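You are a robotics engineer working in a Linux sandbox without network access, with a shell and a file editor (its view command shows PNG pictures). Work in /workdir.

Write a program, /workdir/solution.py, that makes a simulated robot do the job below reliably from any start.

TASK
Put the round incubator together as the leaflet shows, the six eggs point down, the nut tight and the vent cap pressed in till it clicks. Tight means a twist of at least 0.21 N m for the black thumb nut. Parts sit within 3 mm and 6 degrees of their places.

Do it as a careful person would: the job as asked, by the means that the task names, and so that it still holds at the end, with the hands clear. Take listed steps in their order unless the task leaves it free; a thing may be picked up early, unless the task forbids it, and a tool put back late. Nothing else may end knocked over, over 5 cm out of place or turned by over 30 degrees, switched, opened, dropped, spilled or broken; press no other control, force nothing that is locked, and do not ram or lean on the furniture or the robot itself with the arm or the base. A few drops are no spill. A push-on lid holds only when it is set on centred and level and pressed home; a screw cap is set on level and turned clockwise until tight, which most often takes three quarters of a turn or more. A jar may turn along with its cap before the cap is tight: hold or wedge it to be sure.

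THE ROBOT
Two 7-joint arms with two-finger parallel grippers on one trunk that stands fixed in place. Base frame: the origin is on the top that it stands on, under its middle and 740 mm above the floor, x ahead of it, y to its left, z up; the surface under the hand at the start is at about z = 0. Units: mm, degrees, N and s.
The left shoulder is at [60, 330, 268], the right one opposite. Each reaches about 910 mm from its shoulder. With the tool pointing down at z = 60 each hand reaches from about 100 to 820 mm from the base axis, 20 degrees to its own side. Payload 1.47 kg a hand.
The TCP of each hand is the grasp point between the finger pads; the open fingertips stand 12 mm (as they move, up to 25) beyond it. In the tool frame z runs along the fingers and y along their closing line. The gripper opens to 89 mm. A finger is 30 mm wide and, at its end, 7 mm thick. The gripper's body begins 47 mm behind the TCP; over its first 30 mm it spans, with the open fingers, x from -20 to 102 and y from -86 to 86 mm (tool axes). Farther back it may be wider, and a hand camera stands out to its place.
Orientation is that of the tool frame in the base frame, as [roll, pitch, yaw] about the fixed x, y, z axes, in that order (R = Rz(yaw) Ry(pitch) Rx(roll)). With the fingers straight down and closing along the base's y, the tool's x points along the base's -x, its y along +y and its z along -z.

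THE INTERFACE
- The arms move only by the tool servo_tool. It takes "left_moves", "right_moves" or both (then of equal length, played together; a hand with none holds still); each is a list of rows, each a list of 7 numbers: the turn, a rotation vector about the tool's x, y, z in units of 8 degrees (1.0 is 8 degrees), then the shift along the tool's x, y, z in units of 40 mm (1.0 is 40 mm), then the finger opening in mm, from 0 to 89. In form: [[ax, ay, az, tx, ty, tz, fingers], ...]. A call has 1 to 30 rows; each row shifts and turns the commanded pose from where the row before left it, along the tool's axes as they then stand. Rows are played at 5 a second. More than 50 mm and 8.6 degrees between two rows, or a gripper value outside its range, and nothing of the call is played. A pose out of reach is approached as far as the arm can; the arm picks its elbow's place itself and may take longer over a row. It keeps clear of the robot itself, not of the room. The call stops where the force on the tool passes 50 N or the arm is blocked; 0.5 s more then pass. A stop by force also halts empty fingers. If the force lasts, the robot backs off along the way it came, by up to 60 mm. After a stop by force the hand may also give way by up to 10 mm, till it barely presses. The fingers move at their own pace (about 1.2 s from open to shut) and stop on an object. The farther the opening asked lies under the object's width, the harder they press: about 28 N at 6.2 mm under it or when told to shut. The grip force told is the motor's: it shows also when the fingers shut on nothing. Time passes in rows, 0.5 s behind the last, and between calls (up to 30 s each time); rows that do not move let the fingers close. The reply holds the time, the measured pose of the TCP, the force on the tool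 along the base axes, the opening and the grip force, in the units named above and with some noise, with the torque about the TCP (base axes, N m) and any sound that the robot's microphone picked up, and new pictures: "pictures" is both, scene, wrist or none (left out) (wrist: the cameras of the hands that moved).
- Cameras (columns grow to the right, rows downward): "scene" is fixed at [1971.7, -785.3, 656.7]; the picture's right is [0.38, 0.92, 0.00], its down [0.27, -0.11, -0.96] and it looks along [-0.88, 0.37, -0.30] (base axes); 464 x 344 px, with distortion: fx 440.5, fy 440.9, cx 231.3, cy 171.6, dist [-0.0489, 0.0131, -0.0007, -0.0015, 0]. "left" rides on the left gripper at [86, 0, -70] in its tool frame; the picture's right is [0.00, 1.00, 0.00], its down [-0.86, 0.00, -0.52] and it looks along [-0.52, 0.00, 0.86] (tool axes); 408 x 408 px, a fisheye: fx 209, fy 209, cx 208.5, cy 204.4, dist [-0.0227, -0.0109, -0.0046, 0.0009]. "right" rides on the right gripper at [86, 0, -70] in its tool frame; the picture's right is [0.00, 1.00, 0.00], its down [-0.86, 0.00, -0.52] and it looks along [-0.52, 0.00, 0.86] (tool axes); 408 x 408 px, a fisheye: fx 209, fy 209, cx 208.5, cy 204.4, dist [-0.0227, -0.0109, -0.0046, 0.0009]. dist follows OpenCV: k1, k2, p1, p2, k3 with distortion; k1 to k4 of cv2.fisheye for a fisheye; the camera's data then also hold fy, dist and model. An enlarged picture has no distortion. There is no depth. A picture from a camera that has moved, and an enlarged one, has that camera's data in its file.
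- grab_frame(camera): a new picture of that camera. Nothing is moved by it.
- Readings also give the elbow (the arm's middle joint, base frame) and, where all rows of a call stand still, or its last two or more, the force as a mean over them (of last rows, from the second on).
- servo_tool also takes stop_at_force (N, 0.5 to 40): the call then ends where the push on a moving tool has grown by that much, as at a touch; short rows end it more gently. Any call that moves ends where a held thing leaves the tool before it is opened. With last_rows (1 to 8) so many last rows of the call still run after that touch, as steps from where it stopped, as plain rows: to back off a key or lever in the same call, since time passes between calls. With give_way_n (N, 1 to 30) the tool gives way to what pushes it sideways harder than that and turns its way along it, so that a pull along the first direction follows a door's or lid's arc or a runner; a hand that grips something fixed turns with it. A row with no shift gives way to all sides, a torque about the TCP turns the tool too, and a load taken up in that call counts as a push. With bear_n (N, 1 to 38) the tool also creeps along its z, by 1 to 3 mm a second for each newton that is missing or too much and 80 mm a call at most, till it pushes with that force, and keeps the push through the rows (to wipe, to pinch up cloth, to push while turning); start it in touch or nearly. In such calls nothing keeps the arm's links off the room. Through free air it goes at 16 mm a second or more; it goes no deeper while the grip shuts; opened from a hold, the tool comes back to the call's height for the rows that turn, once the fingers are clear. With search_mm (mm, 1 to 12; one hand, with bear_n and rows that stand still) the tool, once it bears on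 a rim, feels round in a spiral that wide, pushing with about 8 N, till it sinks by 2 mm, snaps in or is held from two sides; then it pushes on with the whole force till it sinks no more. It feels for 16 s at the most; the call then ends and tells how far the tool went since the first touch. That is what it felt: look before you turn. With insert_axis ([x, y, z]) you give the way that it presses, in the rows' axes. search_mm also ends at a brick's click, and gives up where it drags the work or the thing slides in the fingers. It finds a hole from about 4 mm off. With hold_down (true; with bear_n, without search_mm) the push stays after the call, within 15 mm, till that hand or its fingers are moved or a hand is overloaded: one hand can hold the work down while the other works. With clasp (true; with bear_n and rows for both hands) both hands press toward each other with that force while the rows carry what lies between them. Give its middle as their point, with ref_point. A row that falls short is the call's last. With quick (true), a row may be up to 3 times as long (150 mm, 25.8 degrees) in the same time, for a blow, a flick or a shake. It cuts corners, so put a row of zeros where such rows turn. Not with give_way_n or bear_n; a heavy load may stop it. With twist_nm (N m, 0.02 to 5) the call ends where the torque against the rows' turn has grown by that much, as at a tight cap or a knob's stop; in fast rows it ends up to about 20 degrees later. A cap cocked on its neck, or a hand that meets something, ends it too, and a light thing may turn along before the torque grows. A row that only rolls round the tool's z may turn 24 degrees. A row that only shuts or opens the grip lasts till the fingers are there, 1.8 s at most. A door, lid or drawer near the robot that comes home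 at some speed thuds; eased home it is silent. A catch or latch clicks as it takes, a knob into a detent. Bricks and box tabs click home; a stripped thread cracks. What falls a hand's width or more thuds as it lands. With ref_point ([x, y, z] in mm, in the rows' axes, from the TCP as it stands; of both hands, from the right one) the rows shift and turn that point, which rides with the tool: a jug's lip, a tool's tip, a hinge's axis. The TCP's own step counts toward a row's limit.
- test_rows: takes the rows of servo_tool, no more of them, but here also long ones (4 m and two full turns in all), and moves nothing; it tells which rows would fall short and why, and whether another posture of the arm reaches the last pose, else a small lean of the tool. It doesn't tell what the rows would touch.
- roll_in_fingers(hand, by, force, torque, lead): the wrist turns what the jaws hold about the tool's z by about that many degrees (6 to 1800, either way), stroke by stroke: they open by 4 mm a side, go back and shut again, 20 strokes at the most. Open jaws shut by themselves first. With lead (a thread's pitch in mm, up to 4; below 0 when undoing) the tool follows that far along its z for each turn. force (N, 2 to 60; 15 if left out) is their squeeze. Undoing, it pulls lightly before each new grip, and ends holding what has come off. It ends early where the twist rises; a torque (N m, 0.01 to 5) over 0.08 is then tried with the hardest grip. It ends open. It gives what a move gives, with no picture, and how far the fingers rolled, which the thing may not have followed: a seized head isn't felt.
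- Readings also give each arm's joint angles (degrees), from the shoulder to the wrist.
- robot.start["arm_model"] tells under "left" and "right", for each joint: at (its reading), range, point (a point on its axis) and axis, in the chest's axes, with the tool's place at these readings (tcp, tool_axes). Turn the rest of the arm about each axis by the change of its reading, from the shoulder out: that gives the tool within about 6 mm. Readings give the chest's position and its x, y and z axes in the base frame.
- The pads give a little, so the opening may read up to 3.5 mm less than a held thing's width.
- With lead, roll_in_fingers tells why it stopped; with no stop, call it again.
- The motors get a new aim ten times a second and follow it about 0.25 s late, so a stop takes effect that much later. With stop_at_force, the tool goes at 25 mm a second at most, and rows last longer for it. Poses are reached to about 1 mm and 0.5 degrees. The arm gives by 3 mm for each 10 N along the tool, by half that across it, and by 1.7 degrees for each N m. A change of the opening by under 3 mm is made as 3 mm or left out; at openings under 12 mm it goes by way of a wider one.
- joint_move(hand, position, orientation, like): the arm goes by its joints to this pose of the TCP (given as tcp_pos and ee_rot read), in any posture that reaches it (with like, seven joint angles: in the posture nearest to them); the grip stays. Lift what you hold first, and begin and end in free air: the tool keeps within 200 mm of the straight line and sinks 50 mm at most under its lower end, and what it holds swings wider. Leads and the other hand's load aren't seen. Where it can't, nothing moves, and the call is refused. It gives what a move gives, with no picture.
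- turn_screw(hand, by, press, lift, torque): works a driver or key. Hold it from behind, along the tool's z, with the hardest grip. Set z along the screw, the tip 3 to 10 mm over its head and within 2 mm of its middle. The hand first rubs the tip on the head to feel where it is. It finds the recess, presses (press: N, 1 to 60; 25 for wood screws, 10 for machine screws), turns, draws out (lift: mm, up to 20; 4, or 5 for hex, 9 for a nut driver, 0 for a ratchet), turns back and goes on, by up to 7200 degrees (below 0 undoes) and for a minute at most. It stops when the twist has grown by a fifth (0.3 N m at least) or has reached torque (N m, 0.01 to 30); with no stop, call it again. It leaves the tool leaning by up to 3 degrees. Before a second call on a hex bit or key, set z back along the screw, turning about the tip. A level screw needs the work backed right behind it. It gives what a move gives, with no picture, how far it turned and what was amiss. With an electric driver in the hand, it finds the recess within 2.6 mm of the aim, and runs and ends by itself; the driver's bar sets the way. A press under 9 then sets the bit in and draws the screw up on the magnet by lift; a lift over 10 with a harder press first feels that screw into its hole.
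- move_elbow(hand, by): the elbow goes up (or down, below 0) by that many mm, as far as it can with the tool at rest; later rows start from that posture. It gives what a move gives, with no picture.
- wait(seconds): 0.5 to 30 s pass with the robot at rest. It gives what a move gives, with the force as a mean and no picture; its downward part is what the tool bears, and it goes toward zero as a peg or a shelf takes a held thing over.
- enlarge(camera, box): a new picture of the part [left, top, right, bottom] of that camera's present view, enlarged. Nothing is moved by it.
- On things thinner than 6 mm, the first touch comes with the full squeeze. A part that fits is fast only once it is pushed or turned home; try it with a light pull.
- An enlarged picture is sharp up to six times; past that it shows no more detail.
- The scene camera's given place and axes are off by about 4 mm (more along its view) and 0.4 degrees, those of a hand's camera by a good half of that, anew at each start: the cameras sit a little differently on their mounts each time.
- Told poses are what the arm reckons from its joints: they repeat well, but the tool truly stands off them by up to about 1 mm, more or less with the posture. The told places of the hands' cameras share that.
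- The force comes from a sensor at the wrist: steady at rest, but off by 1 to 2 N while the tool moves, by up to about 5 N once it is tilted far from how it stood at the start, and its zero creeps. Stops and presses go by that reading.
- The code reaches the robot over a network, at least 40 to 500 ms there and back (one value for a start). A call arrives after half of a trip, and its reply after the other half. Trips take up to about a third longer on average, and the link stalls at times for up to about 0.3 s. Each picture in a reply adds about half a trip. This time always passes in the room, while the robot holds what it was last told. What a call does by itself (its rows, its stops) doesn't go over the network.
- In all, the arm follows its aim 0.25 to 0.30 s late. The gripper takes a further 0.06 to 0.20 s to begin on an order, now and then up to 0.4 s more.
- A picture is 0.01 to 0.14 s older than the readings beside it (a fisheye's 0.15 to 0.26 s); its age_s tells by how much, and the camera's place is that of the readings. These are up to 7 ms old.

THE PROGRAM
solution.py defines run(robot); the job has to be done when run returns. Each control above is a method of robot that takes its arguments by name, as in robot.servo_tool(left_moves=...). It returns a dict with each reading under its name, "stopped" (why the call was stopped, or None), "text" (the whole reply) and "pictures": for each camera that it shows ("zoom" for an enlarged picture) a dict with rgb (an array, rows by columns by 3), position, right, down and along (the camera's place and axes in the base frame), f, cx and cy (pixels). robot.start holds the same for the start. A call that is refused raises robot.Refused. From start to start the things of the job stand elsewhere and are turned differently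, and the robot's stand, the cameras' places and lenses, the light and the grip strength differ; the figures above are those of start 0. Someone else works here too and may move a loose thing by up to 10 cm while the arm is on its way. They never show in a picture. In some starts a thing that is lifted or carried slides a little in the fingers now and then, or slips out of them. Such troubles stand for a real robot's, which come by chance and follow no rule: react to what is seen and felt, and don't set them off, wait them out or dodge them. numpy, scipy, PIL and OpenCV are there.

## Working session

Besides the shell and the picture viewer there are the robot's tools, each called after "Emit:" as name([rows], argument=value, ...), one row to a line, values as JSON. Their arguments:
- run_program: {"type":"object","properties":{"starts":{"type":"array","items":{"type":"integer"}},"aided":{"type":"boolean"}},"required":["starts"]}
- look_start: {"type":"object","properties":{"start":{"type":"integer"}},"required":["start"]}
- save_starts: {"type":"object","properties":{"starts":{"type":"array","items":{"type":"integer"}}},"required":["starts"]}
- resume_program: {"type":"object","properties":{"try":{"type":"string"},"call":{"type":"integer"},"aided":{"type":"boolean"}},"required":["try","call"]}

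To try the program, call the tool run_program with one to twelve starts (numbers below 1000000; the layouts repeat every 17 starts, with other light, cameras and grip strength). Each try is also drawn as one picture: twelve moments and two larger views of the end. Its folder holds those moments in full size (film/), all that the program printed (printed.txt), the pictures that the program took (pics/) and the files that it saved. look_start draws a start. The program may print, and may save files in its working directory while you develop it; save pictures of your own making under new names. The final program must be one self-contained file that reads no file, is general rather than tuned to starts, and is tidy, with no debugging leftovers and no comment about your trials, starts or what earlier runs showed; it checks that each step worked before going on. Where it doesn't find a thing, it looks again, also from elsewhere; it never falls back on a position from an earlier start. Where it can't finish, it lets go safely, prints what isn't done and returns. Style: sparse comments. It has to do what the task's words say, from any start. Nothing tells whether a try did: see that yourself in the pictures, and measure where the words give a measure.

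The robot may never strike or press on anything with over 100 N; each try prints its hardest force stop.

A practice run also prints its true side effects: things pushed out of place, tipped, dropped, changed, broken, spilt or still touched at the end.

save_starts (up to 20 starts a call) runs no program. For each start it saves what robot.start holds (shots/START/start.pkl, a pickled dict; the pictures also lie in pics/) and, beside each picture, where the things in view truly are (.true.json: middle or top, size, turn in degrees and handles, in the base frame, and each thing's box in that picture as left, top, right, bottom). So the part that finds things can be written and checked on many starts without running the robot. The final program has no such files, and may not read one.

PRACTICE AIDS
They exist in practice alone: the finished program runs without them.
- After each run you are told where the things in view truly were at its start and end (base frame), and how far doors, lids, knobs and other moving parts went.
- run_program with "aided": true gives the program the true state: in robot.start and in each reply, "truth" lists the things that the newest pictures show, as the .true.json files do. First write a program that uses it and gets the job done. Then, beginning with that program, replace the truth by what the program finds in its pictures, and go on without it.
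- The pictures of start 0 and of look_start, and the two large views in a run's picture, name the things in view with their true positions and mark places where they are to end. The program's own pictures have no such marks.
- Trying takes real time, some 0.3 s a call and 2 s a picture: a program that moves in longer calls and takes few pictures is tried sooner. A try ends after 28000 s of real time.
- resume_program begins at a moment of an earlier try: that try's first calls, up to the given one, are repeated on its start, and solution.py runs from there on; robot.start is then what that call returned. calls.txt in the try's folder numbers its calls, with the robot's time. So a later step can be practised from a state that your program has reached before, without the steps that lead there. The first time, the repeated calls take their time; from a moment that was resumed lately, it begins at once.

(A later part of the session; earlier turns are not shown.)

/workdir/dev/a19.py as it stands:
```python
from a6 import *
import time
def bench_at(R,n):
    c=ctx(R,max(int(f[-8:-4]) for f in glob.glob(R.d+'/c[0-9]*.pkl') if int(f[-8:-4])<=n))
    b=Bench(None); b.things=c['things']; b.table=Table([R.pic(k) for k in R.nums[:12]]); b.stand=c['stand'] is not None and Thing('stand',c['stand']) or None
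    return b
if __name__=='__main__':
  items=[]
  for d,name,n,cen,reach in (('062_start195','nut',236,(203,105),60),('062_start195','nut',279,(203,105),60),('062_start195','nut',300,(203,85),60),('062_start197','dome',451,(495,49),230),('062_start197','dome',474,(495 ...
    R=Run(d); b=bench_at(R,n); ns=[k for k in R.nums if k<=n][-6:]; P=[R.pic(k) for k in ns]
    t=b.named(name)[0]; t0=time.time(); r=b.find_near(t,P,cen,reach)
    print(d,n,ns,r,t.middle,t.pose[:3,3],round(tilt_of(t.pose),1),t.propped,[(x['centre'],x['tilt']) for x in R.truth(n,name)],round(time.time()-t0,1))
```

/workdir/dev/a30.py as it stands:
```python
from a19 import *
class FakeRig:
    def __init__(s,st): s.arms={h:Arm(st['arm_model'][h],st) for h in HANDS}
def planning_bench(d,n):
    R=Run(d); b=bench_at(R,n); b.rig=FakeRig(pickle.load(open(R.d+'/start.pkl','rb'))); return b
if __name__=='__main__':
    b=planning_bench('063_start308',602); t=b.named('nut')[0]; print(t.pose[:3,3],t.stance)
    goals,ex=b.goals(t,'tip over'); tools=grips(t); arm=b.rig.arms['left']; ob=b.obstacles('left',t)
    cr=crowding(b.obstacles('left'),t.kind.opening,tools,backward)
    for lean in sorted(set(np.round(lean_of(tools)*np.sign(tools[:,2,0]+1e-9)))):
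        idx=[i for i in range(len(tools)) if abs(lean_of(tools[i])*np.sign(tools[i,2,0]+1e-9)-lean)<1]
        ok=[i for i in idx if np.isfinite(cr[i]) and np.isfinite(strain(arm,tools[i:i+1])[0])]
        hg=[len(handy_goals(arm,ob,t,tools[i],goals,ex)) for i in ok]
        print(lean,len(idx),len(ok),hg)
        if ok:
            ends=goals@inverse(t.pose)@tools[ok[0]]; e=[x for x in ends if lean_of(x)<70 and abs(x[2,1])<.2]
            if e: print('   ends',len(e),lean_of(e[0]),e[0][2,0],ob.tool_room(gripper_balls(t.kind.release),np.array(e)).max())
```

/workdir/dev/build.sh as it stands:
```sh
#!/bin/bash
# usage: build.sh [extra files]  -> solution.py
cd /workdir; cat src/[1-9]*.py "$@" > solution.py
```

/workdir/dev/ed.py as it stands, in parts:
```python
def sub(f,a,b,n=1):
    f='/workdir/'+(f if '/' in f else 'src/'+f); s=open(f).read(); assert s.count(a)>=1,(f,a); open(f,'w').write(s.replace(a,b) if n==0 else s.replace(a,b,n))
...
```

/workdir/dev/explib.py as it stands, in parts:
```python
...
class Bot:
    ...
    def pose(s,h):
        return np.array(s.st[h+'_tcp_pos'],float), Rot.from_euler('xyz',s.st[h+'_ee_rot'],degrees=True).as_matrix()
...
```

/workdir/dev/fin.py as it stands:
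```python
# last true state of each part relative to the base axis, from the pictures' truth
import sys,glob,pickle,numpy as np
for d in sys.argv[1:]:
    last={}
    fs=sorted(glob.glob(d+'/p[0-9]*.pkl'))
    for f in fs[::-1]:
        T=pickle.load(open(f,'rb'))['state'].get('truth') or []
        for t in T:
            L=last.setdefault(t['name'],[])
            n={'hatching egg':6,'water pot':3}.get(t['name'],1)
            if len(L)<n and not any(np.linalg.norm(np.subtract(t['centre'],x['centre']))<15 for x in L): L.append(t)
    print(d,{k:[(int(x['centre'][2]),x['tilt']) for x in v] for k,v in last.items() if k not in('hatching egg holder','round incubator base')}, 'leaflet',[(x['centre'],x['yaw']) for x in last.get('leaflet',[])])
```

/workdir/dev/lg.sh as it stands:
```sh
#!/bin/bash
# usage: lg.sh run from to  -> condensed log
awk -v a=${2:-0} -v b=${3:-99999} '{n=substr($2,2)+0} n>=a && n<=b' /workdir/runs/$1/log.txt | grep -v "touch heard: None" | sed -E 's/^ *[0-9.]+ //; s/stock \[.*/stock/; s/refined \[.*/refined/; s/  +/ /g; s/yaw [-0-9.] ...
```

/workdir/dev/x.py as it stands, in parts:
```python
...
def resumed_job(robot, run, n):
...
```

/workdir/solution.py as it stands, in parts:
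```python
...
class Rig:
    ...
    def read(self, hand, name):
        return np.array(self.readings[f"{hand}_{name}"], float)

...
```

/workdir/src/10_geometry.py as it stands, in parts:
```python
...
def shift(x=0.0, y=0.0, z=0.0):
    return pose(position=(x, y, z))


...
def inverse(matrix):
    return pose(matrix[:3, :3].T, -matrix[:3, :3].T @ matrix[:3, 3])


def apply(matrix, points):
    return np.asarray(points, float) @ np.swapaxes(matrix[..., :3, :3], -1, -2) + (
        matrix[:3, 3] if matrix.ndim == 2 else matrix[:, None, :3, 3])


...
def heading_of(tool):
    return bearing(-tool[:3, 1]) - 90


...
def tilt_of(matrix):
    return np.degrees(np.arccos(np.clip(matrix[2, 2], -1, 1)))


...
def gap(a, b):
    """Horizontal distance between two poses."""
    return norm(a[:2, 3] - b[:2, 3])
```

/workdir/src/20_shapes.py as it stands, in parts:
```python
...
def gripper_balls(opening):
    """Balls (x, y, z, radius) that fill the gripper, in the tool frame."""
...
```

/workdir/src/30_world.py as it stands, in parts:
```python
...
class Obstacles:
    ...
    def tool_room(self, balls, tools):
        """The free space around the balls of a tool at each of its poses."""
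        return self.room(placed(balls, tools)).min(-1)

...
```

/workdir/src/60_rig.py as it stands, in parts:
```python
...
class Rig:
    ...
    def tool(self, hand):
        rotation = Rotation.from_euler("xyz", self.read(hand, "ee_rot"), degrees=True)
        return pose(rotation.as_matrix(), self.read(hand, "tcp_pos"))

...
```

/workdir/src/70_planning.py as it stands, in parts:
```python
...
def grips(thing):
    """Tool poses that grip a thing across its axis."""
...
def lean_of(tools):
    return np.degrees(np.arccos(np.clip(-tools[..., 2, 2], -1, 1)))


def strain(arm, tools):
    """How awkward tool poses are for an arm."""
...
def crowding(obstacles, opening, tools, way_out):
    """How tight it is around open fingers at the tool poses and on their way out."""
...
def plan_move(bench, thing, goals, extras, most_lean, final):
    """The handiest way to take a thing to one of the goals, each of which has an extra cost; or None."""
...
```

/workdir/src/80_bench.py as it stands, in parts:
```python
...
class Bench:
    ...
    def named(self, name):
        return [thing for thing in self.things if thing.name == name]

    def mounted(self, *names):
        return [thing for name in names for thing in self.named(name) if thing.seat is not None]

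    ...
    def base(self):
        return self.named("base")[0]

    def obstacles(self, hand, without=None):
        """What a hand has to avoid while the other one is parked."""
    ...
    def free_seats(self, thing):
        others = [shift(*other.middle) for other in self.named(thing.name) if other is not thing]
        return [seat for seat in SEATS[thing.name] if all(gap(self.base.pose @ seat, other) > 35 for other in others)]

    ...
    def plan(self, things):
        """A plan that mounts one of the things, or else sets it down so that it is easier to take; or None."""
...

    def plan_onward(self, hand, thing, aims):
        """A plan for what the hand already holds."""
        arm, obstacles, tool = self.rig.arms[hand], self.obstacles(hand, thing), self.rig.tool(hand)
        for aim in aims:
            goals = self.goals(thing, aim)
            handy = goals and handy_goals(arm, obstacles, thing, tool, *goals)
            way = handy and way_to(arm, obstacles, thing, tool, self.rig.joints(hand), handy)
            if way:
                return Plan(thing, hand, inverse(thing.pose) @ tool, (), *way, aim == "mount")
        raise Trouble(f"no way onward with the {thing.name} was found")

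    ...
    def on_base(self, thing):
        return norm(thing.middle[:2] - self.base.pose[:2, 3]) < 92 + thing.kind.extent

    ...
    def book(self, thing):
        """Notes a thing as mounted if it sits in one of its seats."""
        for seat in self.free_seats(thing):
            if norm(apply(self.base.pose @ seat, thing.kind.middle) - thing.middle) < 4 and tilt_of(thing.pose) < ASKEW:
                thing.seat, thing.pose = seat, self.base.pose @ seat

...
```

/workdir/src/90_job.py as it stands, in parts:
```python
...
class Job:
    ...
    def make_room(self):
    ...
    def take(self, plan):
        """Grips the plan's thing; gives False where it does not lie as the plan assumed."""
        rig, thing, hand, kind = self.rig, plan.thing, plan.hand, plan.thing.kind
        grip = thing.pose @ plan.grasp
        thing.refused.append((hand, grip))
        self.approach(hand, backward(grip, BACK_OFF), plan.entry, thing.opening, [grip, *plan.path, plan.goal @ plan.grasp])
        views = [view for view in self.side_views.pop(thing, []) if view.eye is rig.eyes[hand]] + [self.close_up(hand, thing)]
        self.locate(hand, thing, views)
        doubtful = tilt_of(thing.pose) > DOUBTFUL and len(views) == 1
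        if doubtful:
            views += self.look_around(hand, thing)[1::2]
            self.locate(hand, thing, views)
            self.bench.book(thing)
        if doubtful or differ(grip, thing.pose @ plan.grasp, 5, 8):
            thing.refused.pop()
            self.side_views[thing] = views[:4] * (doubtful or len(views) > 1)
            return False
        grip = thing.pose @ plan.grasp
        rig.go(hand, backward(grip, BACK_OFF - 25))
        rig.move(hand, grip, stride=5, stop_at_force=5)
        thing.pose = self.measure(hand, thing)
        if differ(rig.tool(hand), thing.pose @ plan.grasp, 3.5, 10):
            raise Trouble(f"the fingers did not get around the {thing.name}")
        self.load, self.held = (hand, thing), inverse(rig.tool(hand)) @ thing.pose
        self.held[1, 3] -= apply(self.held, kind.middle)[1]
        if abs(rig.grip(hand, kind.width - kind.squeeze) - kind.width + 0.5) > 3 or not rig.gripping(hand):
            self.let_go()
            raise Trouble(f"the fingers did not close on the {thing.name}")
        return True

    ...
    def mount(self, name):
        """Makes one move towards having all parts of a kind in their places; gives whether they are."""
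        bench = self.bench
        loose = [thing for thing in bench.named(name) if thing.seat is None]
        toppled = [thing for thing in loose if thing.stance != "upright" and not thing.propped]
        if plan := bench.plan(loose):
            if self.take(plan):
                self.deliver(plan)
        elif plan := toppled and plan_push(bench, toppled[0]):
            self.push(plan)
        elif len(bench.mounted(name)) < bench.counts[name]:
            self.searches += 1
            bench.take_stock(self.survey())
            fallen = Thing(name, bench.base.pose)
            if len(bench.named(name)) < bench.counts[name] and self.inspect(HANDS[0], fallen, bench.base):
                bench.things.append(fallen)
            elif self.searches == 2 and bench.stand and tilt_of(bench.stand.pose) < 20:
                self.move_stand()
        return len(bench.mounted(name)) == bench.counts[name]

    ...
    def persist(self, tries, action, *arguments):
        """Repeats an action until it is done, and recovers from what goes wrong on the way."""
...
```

```bash
cd /workdir/dev; cat > a35.py <<'E'
from a30 import *
b=planning_bench('068_start321',367)
for e in b.named('egg'):
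    if e.seat is None: b.book(e)
t=[e for e in b.named('egg') if e.seat is None][0]
print(t.middle,t.stance,[apply(b.base.pose@s,(0,0,0)) for s in b.free_seats(t)])
tools=grips(t); up=lean_of(inverse(t.pose)@tools)
for h,arm in b.rig.arms.items():
    st=strain(arm,tools); ob=b.obstacles(h)
    room=ob.tool_room(gripper_balls(t.opening),tools)
    cr=crowding(ob,t.opening,tools,backward)
    print(h,len(tools),np.isfinite(st).sum(),np.isfinite(cr).sum(),(np.isfinite(st)&np.isfinite(cr)).sum(), t.opening)
    for i in np.argsort(-room)[:14]:
        print('  ',round(float(room[i]),1),round(cr[i],1),round(st[i],1),'lean',round(lean_of(tools[i])),'rel',round(up[i]),'heading',round(heading_of(tools[i])),tools[i][:3,2].round(2))
print(b.plan([t]))
E
python a35.py
```

```text
[465.6  293.72  78.41] lying [array([494.39, 262.71,  46.  ])]
left 180 176 0 0 50.75
   0.3 inf 7.7 lean 42 rel 70 heading -95 [-0.27 -0.62 -0.74]
   0.3 inf 6.7 lean 42 rel 70 heading 85 [-0.27 -0.62 -0.74]
   -0.3 inf 6.9 lean 21 rel 16 heading -95 [-0.24  0.27 -0.93]
   -0.3 inf 7.3 lean 21 rel 16 heading 85 [-0.24  0.27 -0.93]
   -0.8 inf 6.7 lean 37 rel 64 heading 85 [-0.28 -0.53 -0.8 ]
   -0.8 inf 7.6 lean 37 rel 64 heading -95 [-0.28 -0.53 -0.8 ]
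   -0.9 inf 6.7 lean 48 rel 76 heading 85 [-0.26 -0.69 -0.67]
   -0.9 inf 7.7 lean 48 rel 76 heading -95 [-0.26 -0.69 -0.67]
   -1.1 inf 7.0 lean 18 rel 22 heading -95 [-0.26  0.17 -0.95]
   -1.1 inf 7.2 lean 18 rel 22 heading 85 [-0.26  0.17 -0.95]
   -1.6 inf 7.1 lean 16 rel 28 heading 85 [-0.27  0.07 -0.96]
   -1.6 inf 7.1 lean 16 rel 28 heading -95 [-0.27  0.07 -0.96]
   -1.7 inf 7.5 lean 32 rel 58 heading -95 [-0.29 -0.44 -0.85]
   -1.7 inf 6.8 lean 32 rel 58 heading 85 [-0.29 -0.44 -0.85]
right 180 89 0 0 50.75
   0.3 inf inf lean 42 rel 70 heading -95 [-0.27 -0.62 -0.74]
   0.3 inf inf lean 42 rel 70 heading 85 [-0.27 -0.62 -0.74]
   -0.3 inf inf lean 21 rel 16 heading -95 [-0.24  0.27 -0.93]
   -0.3 inf inf lean 21 rel 16 heading 85 [-0.24  0.27 -0.93]
   -0.8 inf inf lean 37 rel 64 heading 85 [-0.28 -0.53 -0.8 ]
   -0.8 inf inf lean 37 rel 64 heading -95 [-0.28 -0.53 -0.8 ]
   -0.9 inf inf lean 48 rel 76 heading 85 [-0.26 -0.69 -0.67]
   -0.9 inf inf lean 48 rel 76 heading -95 [-0.26 -0.69 -0.67]
   -1.1 inf inf lean 18 rel 22 heading -95 [-0.26  0.17 -0.95]
   -1.1 inf inf lean 18 rel 22 heading 85 [-0.26  0.17 -0.95]
   -1.6 inf inf lean 16 rel 28 heading 85 [-0.27  0.07 -0.96]
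   -1.6 inf inf lean 16 rel 28 heading -95 [-0.27  0.07 -0.96]
   -1.7 inf inf lean 32 rel 58 heading -95 [-0.29 -0.44 -0.85]
   -1.7 inf inf lean 32 rel 58 heading 85 [-0.29 -0.44 -0.85]
None
```

```bash
cd /workdir; cp -r src src_bak9; cat dev/ed.py; cat dev/dropegg.py dev/dropcfg2.py; cat > /tmp/e.py <<'E'
import sys; sys.path.insert(0,'/workdir/dev')
from ed import *
sub('80_bench.py','''    def plan_onward(self, hand, thing, aims):''','''    def plan_clearing(self, strays):
        """A plan that takes a mounted part out again because it hems in a fallen one; or None."""
        for stray in strays:
            for thing in self.mounted(stray.name):
                goals = gap(shift(*stray.middle), thing.pose) < 52 and self.goals(thing, "stand up")
                if plan := goals and plan_move(self, thing, *goals, 25, False):
                    return plan
        return None

    def plan_onward(self, hand, thing, aims):''')
sub('90_job.py','''        if plan := bench.plan(loose):
''','''        strays = [thing for thing in loose if bench.on_base(thing)]
        if plan := bench.plan(strays or loose) or bench.plan_clearing(strays):
''')
sub('90_job.py','''        self.load, self.held = (hand, thing), inverse(rig.tool(hand)) @ thing.pose
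''','''        self.load, self.held, thing.seat = (hand, thing), inverse(rig.tool(hand)) @ thing.pose, None
''')
E
python /tmp/e.py; dev/build.sh; cd dev; cat >> a35.py <<'E'
p=b.plan_clearing([t]); print(p and (p.thing.middle,p.hand,p.goal[:3,3]))
p.thing.pose=p.goal; p.thing.seat=None
p=b.plan([t]); print(p and (p.thing.middle,p.hand,p.goal[:3,3],tilt_of(p.goal),p.final,lean_of(p.thing.pose@p.grasp)))
E
python a35.py | tail -3
```

```text
def sub(f,a,b,n=1):
    f='/workdir/'+(f if '/' in f else 'src/'+f); s=open(f).read(); assert s.count(a)>=1,(f,a); open(f,'w').write(s.replace(a,b) if n==0 else s.replace(a,b,n))
def cut(f,a,b,new):
    f='/workdir/'+(f if '/' in f else 'src/'+f); s=open(f).read(); i=s.index(a); j=s.index(b,i) if b else len(s); open(f,'w').write(s[:i]+new+s[j:])


# ---- practice-only: lets go of eggs inside the base, to try the recovery
_eggs = dict(left=EGG_DROPS, n=0); _rng2 = np.random.default_rng()
_ctr = Job.come_to_rim
def _drop_inside(s, path):
    path = _ctr(s, path); (hand, egg), rig = s.load, s.rig
    _eggs['n'] += 1
    if _eggs['left'] > 0 and _rng2.random() < 0.6:
        _eggs['left'] -= 1
        r = norm(apply(np.array(path) @ s.held, [egg.kind.middle])[:, 0, :2] - s.bench.base.pose[:2, 3])
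        k = int(_rng2.choice(np.flatnonzero(r < 92)))
        rows = rig.rows(hand, path[:k + 3]); rows += [[0.0] * 6 + rows[-1][6:]] * 3
        for row in rows[k:]: row[6] = float(egg.kind.width + 8)
        _log('DROP egg at', apply(path[k] @ s.held, egg.kind.middle), 'r', r[k], 'base', s.bench.base.pose[:2, 3])
        for i in range(0, len(rows), 30): rig.call('servo_tool', **{f'{hand}_moves': rows[i:i + 30]})
        rig.opening[hand] = egg.kind.width + 8
        raise Trouble('dropped the egg on purpose')
    return path
Job.come_to_rim = _drop_inside
def _assemble(s):
    for step in [(3, s.get_bearings), (4, s.free_parts), (15, s.mount, 'carousel'), (20, s.mount, 'nut'), (6, s.tighten, 'nut'), (50, s.mount_eggs)]:
        if not s.persist(*step): return [f'{step[1].__name__} {step[2:]}']
    return []
Job.assemble = _assemble


EGG_DROPS = 4
None
(array([436.4 , 261.71,  73.48]), 'left', array([320., 320.,   0.]))
(array([465.6 , 293.72,  78.41]), 'left', array([436.4 , 261.71,  46.  ]), np.float64(0.0), True, np.float64(11.999999999999988))
```

```bash
cd /workdir; cat dev/x.py dev/cfg.py dev/e25.py; sed -n 360,370p runs/068_start321/calls.txt; ls runs/068_start321 | head -5; ls runs/068_start321 | wc -l; df -h /workdir | tail -1
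```

```text
import pickle as _pk, re
np.set_printoptions(precision=1, suppress=True, linewidth=220, legacy='1.25')
def resumed(robot, run):
    st=_pk.load(open(f'/workdir/runs/{run}/start.pkl','rb'))
    robot.start={**st,**robot.start,'pictures':st['pictures']}
    rig=Rig(robot); rig.lenses={h:Lens(st['pictures'][h],rig.eyes[h],pose(Rotation.from_euler('xyz',st[h+'_ee_rot'],degrees=True).as_matrix(),st[h+'_tcp_pos'])) for h in HANDS}
    return rig
import glob as _glob
def _tool(st,h): return pose(Rotation.from_euler('xyz',st[h+'_ee_rot'],degrees=True).as_matrix(),st[h+'_tcp_pos'])
def resumed_job(robot, run, n):
    d=f'/workdir/runs/{run}'; st=_pk.load(open(d+'/start.pkl','rb'))
    robot.start={**st,**robot.start,'pictures':st['pictures']}
    job=Job(robot); rig=job.rig; log=open(d+'/log.txt').read()
    rig.lenses={h:Lens(st['pictures'][h],rig.eyes[h],_tool(st,h)) for h in HANDS}
    for h,m in re.findall(r'calibrate (\w+) \[[^\]]*\] \[([^\]]*)\]',log): rig.eyes[h].mount=np.array(m.split(),float)
    P=[]
    for f in sorted(_glob.glob(d+'/p[0-9]*.pkl'))[:12]:
        v=_pk.load(open(f,'rb')); s=v['state']; h=v['hand']; p=Picture(v,rig.eyes[h],_tool(s,h)); p.hide_solids(MAST)
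        for g,arm in rig.arms.items():
            p.hide_gripper(_tool(s,g),s[g+'_gripper_width']); p.hide_balls(arm.link_balls(np.array(s[g+'_joint angles']))[7*(g==h):]); p.hide_solids(arm.column)
        p.learn_cast(); P.append(p)
    b=job.bench; b.table=Table(P)
    c=_pk.load(open([f for f in sorted(_glob.glob(d+'/c[0-9]*.pkl')) if int(f[-8:-4])<=n][-1],'rb'))
    b.things=[Thing(*x) for x in c['things']]
    b.stand=Thing('stand',c['stand']) if c.get('stand') is not None else find_stand(P,b.table)
    for h in HANDS: rig.opening[h]=min(89,rig.width(h))
    return job
RUN='065_start227'; N0=539

def run(robot):
    job=resumed_job(robot,RUN,N0); b=job.bench
    for t in b.named('egg'):
        if t.seat is None: b.book(t)
    job.unchecked=set(b.mounted('egg')); job.parked={'left'} if job.rig.tool('left')[2,3]>300 else {'right'}
    la=Job.look_around
    print(job.persist(8,job.mount_eggs)); job.make_room()
360 799.5 s servo_tool
361 800.8 s servo_tool
362 802.1 s servo_tool
363 803.5 s servo_tool
364 805.9 s servo_tool
365 807.8 s servo_tool
366 809.3 s servo_tool
367 809.6 s enlarge
368 812.2 s servo_tool
369 814.0 s joint_move
370 815.7 s servo_tool
b0220.pkl
b0236.pkl
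b0284.pkl
b0298.pkl
b0419.pkl
243
/dev/vda        252G  8.4G   73G  11% /
```

```bash
cd /workdir; cat > dev/cfg.py <<'E'

RUN='068_start321'; N0=367
E
cat > dev/e26.py <<'E'

def _run(robot):
    job=resumed_job(robot,RUN,N0); b=job.bench
    for t in b.named('egg'):
        if t.seat is None: b.book(t)
    job.unchecked=set(b.mounted('egg')); job.parked={'left'} if job.rig.tool('left')[2,3]>300 else {'right'}
    print(job.persist(12,job.mount_eggs)); job.make_room()
E
dev/build.sh dev/dbg.py dev/x.py dev/cfg.py dev/e26.py; python -c "import solution"
```

```text
(no output)
```

Emit:
resume_program(try="068_start321", call=367, aided=true)

```text
start 321: the program ran to its end; ended at 948 s after 87 calls; force stops 0; side effects: none; picture: runs/069_start321/film.png
truly, at the start (base frame, mm): round incubator base middle [466.0, 203.0, 46.0], turned 1.0 degrees; water pot middle [525.0, -12.0, 13.0], turned 52.0 degrees; water pot middle [638.0, 282.0, 13.0], turned -96.0 degrees; water pot middle [871.0, -24.0, 13.0], turned -97.0 degrees; egg carousel middle [676.0, 25.0, 17.0], turned -178.0 degrees; hatching egg middle [311.0, 67.0, 31.0], turned -180.0 degrees; hatching egg middle [415.0, 9.0, 27.0], turned 22.0 degrees; hatching egg middle [99.0, 185.0, 27.0], turned 47.0 degrees; hatching egg middle [245.0, 67.0, 31.0], turned 105.0 degrees; hatching egg middle [314.0, 279.0, 27.0], turned -127.0 degrees; hatching egg middle [228.0, 254.0, 27.0], turned -145.0 degrees; clear dome middle [260.0, -90.0, 48.0], turned -180.0 degrees; black thumb nut middle [730.0, 317.0, 9.0], turned -148.0 degrees; vent cap middle [860.0, 96.0, 13.0], turned -151.0 degrees; leaflet middle [390.0, -307.0, 133.0], turned -178.0 degrees; hatching egg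 holder middle [245.0, 100.0, 13.0], turned 180.0 degrees
truly, at the end (base frame, mm): round incubator base middle [466.0, 203.0, 46.0], turned 1.0 degrees; water pot middle [525.0, -12.0, 13.0], turned 52.0 degrees; water pot middle [638.0, 282.0, 13.0], turned -96.0 degrees; water pot middle [871.0, -24.0, 13.0], turned -97.0 degrees; egg carousel middle [466.0, 211.0, 59.0], turned -179.0 degrees; hatching egg middle [495.0, 262.0, 73.0], turned 28.0 degrees; hatching egg middle [496.0, 161.0, 73.0], turned 38.0 degrees; hatching egg middle [438.0, 161.0, 74.0], turned 78.0 degrees; hatching egg middle [525.0, 212.0, 73.0], turned -163.0 degrees; hatching egg middle [409.0, 210.0, 73.0], turned -120.0 degrees; hatching egg middle [436.0, 262.0, 73.0], turned -116.0 degrees; clear dome middle [260.0, -90.0, 48.0], turned -180.0 degrees; black thumb nut middle [466.0, 211.0, 85.0], turned -171.0 degrees; vent cap middle [860.0, 96.0, 13.0], turned -151.0 degrees; leaflet middle [390.0, -307.0, 133.0], turned -178.0 degrees
True
```

```bash
cd /workdir; dev/lg.sh 069_start321 | grep -v truth | head -60; ls runs | tail -3
```

```text
#0 book egg True
#0 book egg False
#0 !! no plan [('egg', array([465.6, 293.7, 78.4]))]
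#3 propped 1 egg 0.95 [437.2 261. 45.6] tilt 1.5 
#3 examine 1 egg 0.95 [437.2 261. 45.6] tilt 1.5 moved [ 0.8 -0.7 -0.4]
#6 measure egg [1. 1.] [436.8 260.9 45.6] tilt 1.5 moved [-0.4 -0.1 0. ]
#7 take True 41.2 16.4
#9 hold [0.9] [-0.5 -1. -0. 0. 0.1 -0. ] width 41.2
#15 lower [-0.2 -1.1 -0.2] [-0.5 0.2 0.4]
#17 PLAN egg left [460.3 308. 55.5] tilt 33.6 lean 12 heading -250 -> [436.4 261.7 46. ] tilt 0.0 final
#20 propped 1 egg 0.96 [460.8 307.1 55.8] tilt 32.5 
#20 examine 1 egg 0.96 [460.8 307.1 55.8] tilt 32.5 moved [ 0.5 -0.8 0.3]
#34 propped 4 egg 0.95 [460.7 307.3 55.9] tilt 32.6 
#34 examine 4 egg 0.95 [460.7 307.3 55.9] tilt 32.6 moved [-0.1 0.1 0.1]
#34 book egg False
#34 take False 88.8 0.2
#34 PLAN egg left [460.7 307.3 55.9] tilt 32.6 lean 12 heading -250 -> [436.4 261.7 46. ] tilt 0.0 final
#37 propped 5 egg 0.95 [460.7 307.2 55.9] tilt 32.5 
#37 examine 5 egg 0.95 [460.7 307.2 55.9] tilt 32.5 moved [-0. -0. 0.]
#40 measure egg [0.9 0.9] [460.6 307.2 55.9] tilt 32.5 moved [-0.1 -0. 0. ]
#41 take True 41.6 16.5
#43 hold [0.8] [-0.1 0.4 0. -0. -0.2 -0. ] width 41.6
#44 measure carousel [0.9 0.9] [466.6 212.2 42. ] tilt 0.0 moved [0.4 0.2 0. ]
#50 lower [0.3 0.5 1.9] [0.3 0.3 0.3]
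#53 measure egg [0.9 0.9] [437.4 260.7 46. ] tilt 2.9 moved [ 0.2 -1.8 0. ]
#53 PLAN egg left [319.8 318.9 0. ] tilt 0.0 lean 0 heading 0 -> [494.9 262.8 46. ] tilt 0.0 final
#56 examine 1 egg 0.9 [319.1 318.4 0. ] tilt 0.0 moved [-0.6 -0.5 0. ]
#59 measure egg [0.9 0.9] [318.9 318.4 -0. ] tilt 0.0 moved [-0.2 -0.1 -0. ]
#60 take True 41.2 16.2
#62 hold [0.8] [-0.2 -0.9 0. -0. -0.1 0. ] width 41.2
#64 hold [0.8] [-0.4 -0. 0. -0. -0.1 -0. ] width 41.2
#65 measure carousel [0.8 0.8] [466.4 212.1 42. ] tilt 0.0 moved [-0.2 -0.1 0. ]
#70 lower [ 0.1 -0.2 0.1] [-0.2 0.4 0.2]
#73 measure egg [0.9 0.9] [494.5 261.8 46. ] tilt 1.3 moved [-0.2 -0.8 0. ]
#85 propped 3 egg 0.9 [436.6 262.7 45.4] tilt 0.6 
#85 propped 3 egg 0.92 [525.4 212.8 45.6] tilt 0.2 
#85 propped 3 egg 0.88 [495.1 262.4 45.7] tilt 0.1 
#85 propped 3 egg 0.87 [496.5 161.9 45.4] tilt 0.3 
#85 propped 3 egg 0.87 [410. 210.7 45.4] tilt 1.5 
#85 propped 3 egg 0.9 [439.5 159.9 46. ] tilt 4.2 
#87 END real 202
068_start326
068_start330
069_start321
```

```bash
cd /workdir; python dev/fin.py runs/069_*; dev/build.sh; cat > dev/lint.py <<'E'
import ast,re,collections
s=open('/workdir/solution.py').read(); t=ast.parse(s)
words=collections.Counter(re.findall(r'[A-Za-z_]\w*',s))
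names=set()
for n in ast.walk(t):
    if isinstance(n,(ast.FunctionDef,ast.ClassDef)): names.add(n.name)
    if isinstance(n,(ast.Import,ast.ImportFrom)):
        for a in n.names: names.add(a.asname or a.name)
    if isinstance(n,ast.Name) and isinstance(n.ctx,ast.Store): names.add(n.id)
    if isinstance(n,ast.Attribute) and isinstance(n.ctx,ast.Store): names.add(n.attr)
    if isinstance(n,ast.AnnAssign): names.add(n.target.id)
print('once:',[n for n in names if words[n]<2])
for f in ast.walk(t):
    if isinstance(f,ast.FunctionDef):
        st={n.id for n in ast.walk(f) if isinstance(n,ast.Name) and isinstance(n.ctx,ast.Store)}|{a.arg for a in f.args.args}
        ld={n.id for n in ast.walk(f) if isinstance(n,ast.Name) and isinstance(n.ctx,ast.Load)}
        u=st-ld-{'_','self'}
        if u: print('unused in',f.name,u)
L=s.split('\n')
print(len(L),'lines;',sum(len(l)>120 for l in L),'over 120')
for i,l in enumerate(L):
    if len(l)>120: print(i+1,len(l),l.strip()[:150])
E
python dev/lint.py
```

```text
runs/069_start321 {'water pot': [(13, 0), (13, 0), (13, 0)], 'egg carousel': [(59, 0)], 'hatching egg': [(73, 1), (73, 0), (74, 5), (73, 0), (73, 0), (73, 0)], 'clear dome': [(48, 0)], 'black thumb nut': [(85, 0)], 'vent cap': [(13, 0)], 'leaflet': [(133, 0)]} leaflet [([390.0, -307.0, 133.0], -178.0)]
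once: []
2232 lines; 33 over 120
88 123 count = int(max(norm(end[:3, 3] - start[:3, 3]) / stride, norm(rotation_vector(inverse(start) @ end)) / twirl)) + 1
176 122 EGG = [(20.94 * np.sin(t) * (1 + 0.13 * np.cos(t)), max(0, 26.3 + 28.7 * np.cos(t))) for t in np.linspace(0.05, 2.83, 19)]
193 122 [(3.3, 18, 0, 0), (3.3, 0, 0, 0), (10.4, 0, 0, 0)], [(0, 0, 0, 10.4, 0, 7, 0), (0, 0, 0, 15.6, 7, 18, 0)],
740 129 return np.concatenate([((picture.project(apply(moved, points), mount) + slack(picture, values) - edges) * normals).sum(1)
752 121 matches.append((picture, marks[found, :3], (pixels + normals * offsets[:, None])[found], normals[found]))
762 124 change = -np.linalg.solve(slopes.T * weights @ slopes + np.eye(len(values)), slopes.T * weights @ miss + values)
920 127 """Fits a thing that is about where it is thought to be, at its known height; gives the share of its edges that are met."""
956 133 met = fit(trial, pictures, freedoms(3, 3, 0.6, 0, 1.5, 20, along, trial.middle - trial.pose[:3, 3]), reaches, colour)
965 123 starts += [kind.resting(turn(z=angle) @ turn(y=tilt), *place) for angle in range(0, 360, 45) for tilt in kind.lies]
1153 123 height = np.interp(abs(lean), (0, 55), kind.tips) + (6 + 4 * abs(sine)) * cosine + (15 - 8 * abs(sine)) * abs(sine)
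1258 121 and obstacles.tool_room(hand_balls, spaced([start, path[0]], 15) + spaced([end, path[-1]], 15)).min() > 1
1377 132 return Plan(thing, hand, inverse(thing.pose) @ start, approach[1], path, shift(*polar(PUSH, angle)) @ thing.pose, False)
1397 122 arm, obstacles, tool, end = bench.rig.arms[hand], bench.obstacles(hand), tools[index], goals[rank] @ grasps[index]
1399 126 approach = obstacles.tool_room(gripper_balls(STAND_OPENING), tool) > 2 and way_in(arm, obstacles, tool, STAND_OPENING)
1469 127 costs = (norm(places - thing.pose[:3, 3]) + norm(places - self.base.pose[:3, 3]) / 2) / 25 + 700 / np.clip(room, 1, 70)
1478 124 """The poses in which a thing is mounted, stood up, tipped over or set down turned by a quarter, and their costs."""
1485 124 "tip over": [turn(y=90) @ turn(z=spin) for spin in range(0, 360, 15)] * (thing.stance == "upside down"),
1489 124 (aim == "set down") * abs(wrapped(angle - 90)) / 20) for way in ways for angle in range(0, 360, 15)]
1540 128 (room(between(start, goal, share)) > np.minimum(room(start) - 25, 0)).all() for share in (0.25, 0.5, 0.75)):
1541 122 comfort = 3 * min(free, 90) + 2 * min(depth, 0) + np.minimum(stand_distances(goal, hollows), 90).sum() / 4
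1550 122 return thing.name == "egg" and thing.stance == "upright" and any(norm(well - thing.middle) < 16 for well in wells)
1615 122 """Moves a thing to the likeliest place near its last one that a single view shows; gives whether there is one."""
1624 124 """Looks in views from several sides for a thing that may lie any way, also on others; gives whether it is there."""
1633 128 starts = [seen.pose] + [start for seat in self.free_seats(thing) if gap(start := self.base.pose @ seat, seen.pose) < 12]
1700 122 """Goes to a pose over the table, straight if it is near and else by the entry, provided that it can go onward."""
1703 122 near = hand not in self.parked and len(path) <= 16 and obstacles.tool_room(gripper_balls(opening), path).min() > 8
1857 125 if obstacles.tool_room(balls, path).min() < 8 or passable(rig.arms[hand], obstacles, rig.joints(hand), path) is None:
1904 124 self.approach(hand, backward(grip, BACK_OFF), plan.entry, thing.opening, [grip, *plan.path, plan.goal @ plan.grasp])
1905 126 views = [view for view in self.side_views.pop(thing, []) if view.eye is rig.eyes[hand]] + [self.close_up(hand, thing)]
2017 123 """Sets down what is still held; by feel, and an egg on the spot, if it is not clear how it sits in the fingers."""
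2117 122 pictures = self.views_of(min(HANDS, key=lambda hand: hand in self.parked), bench.mounted("carousel")[0])[1::2]
2128 124 """Brings the handier hand upright over a mounted thing; gives it and its pose at a height in that thing's frame."""
2131 126 tool = shift(*apply(thing.pose, (0, 0, height))) @ pointing_down(bearing(thing.pose[:3, 3] - arm.shoulder) + side)
```

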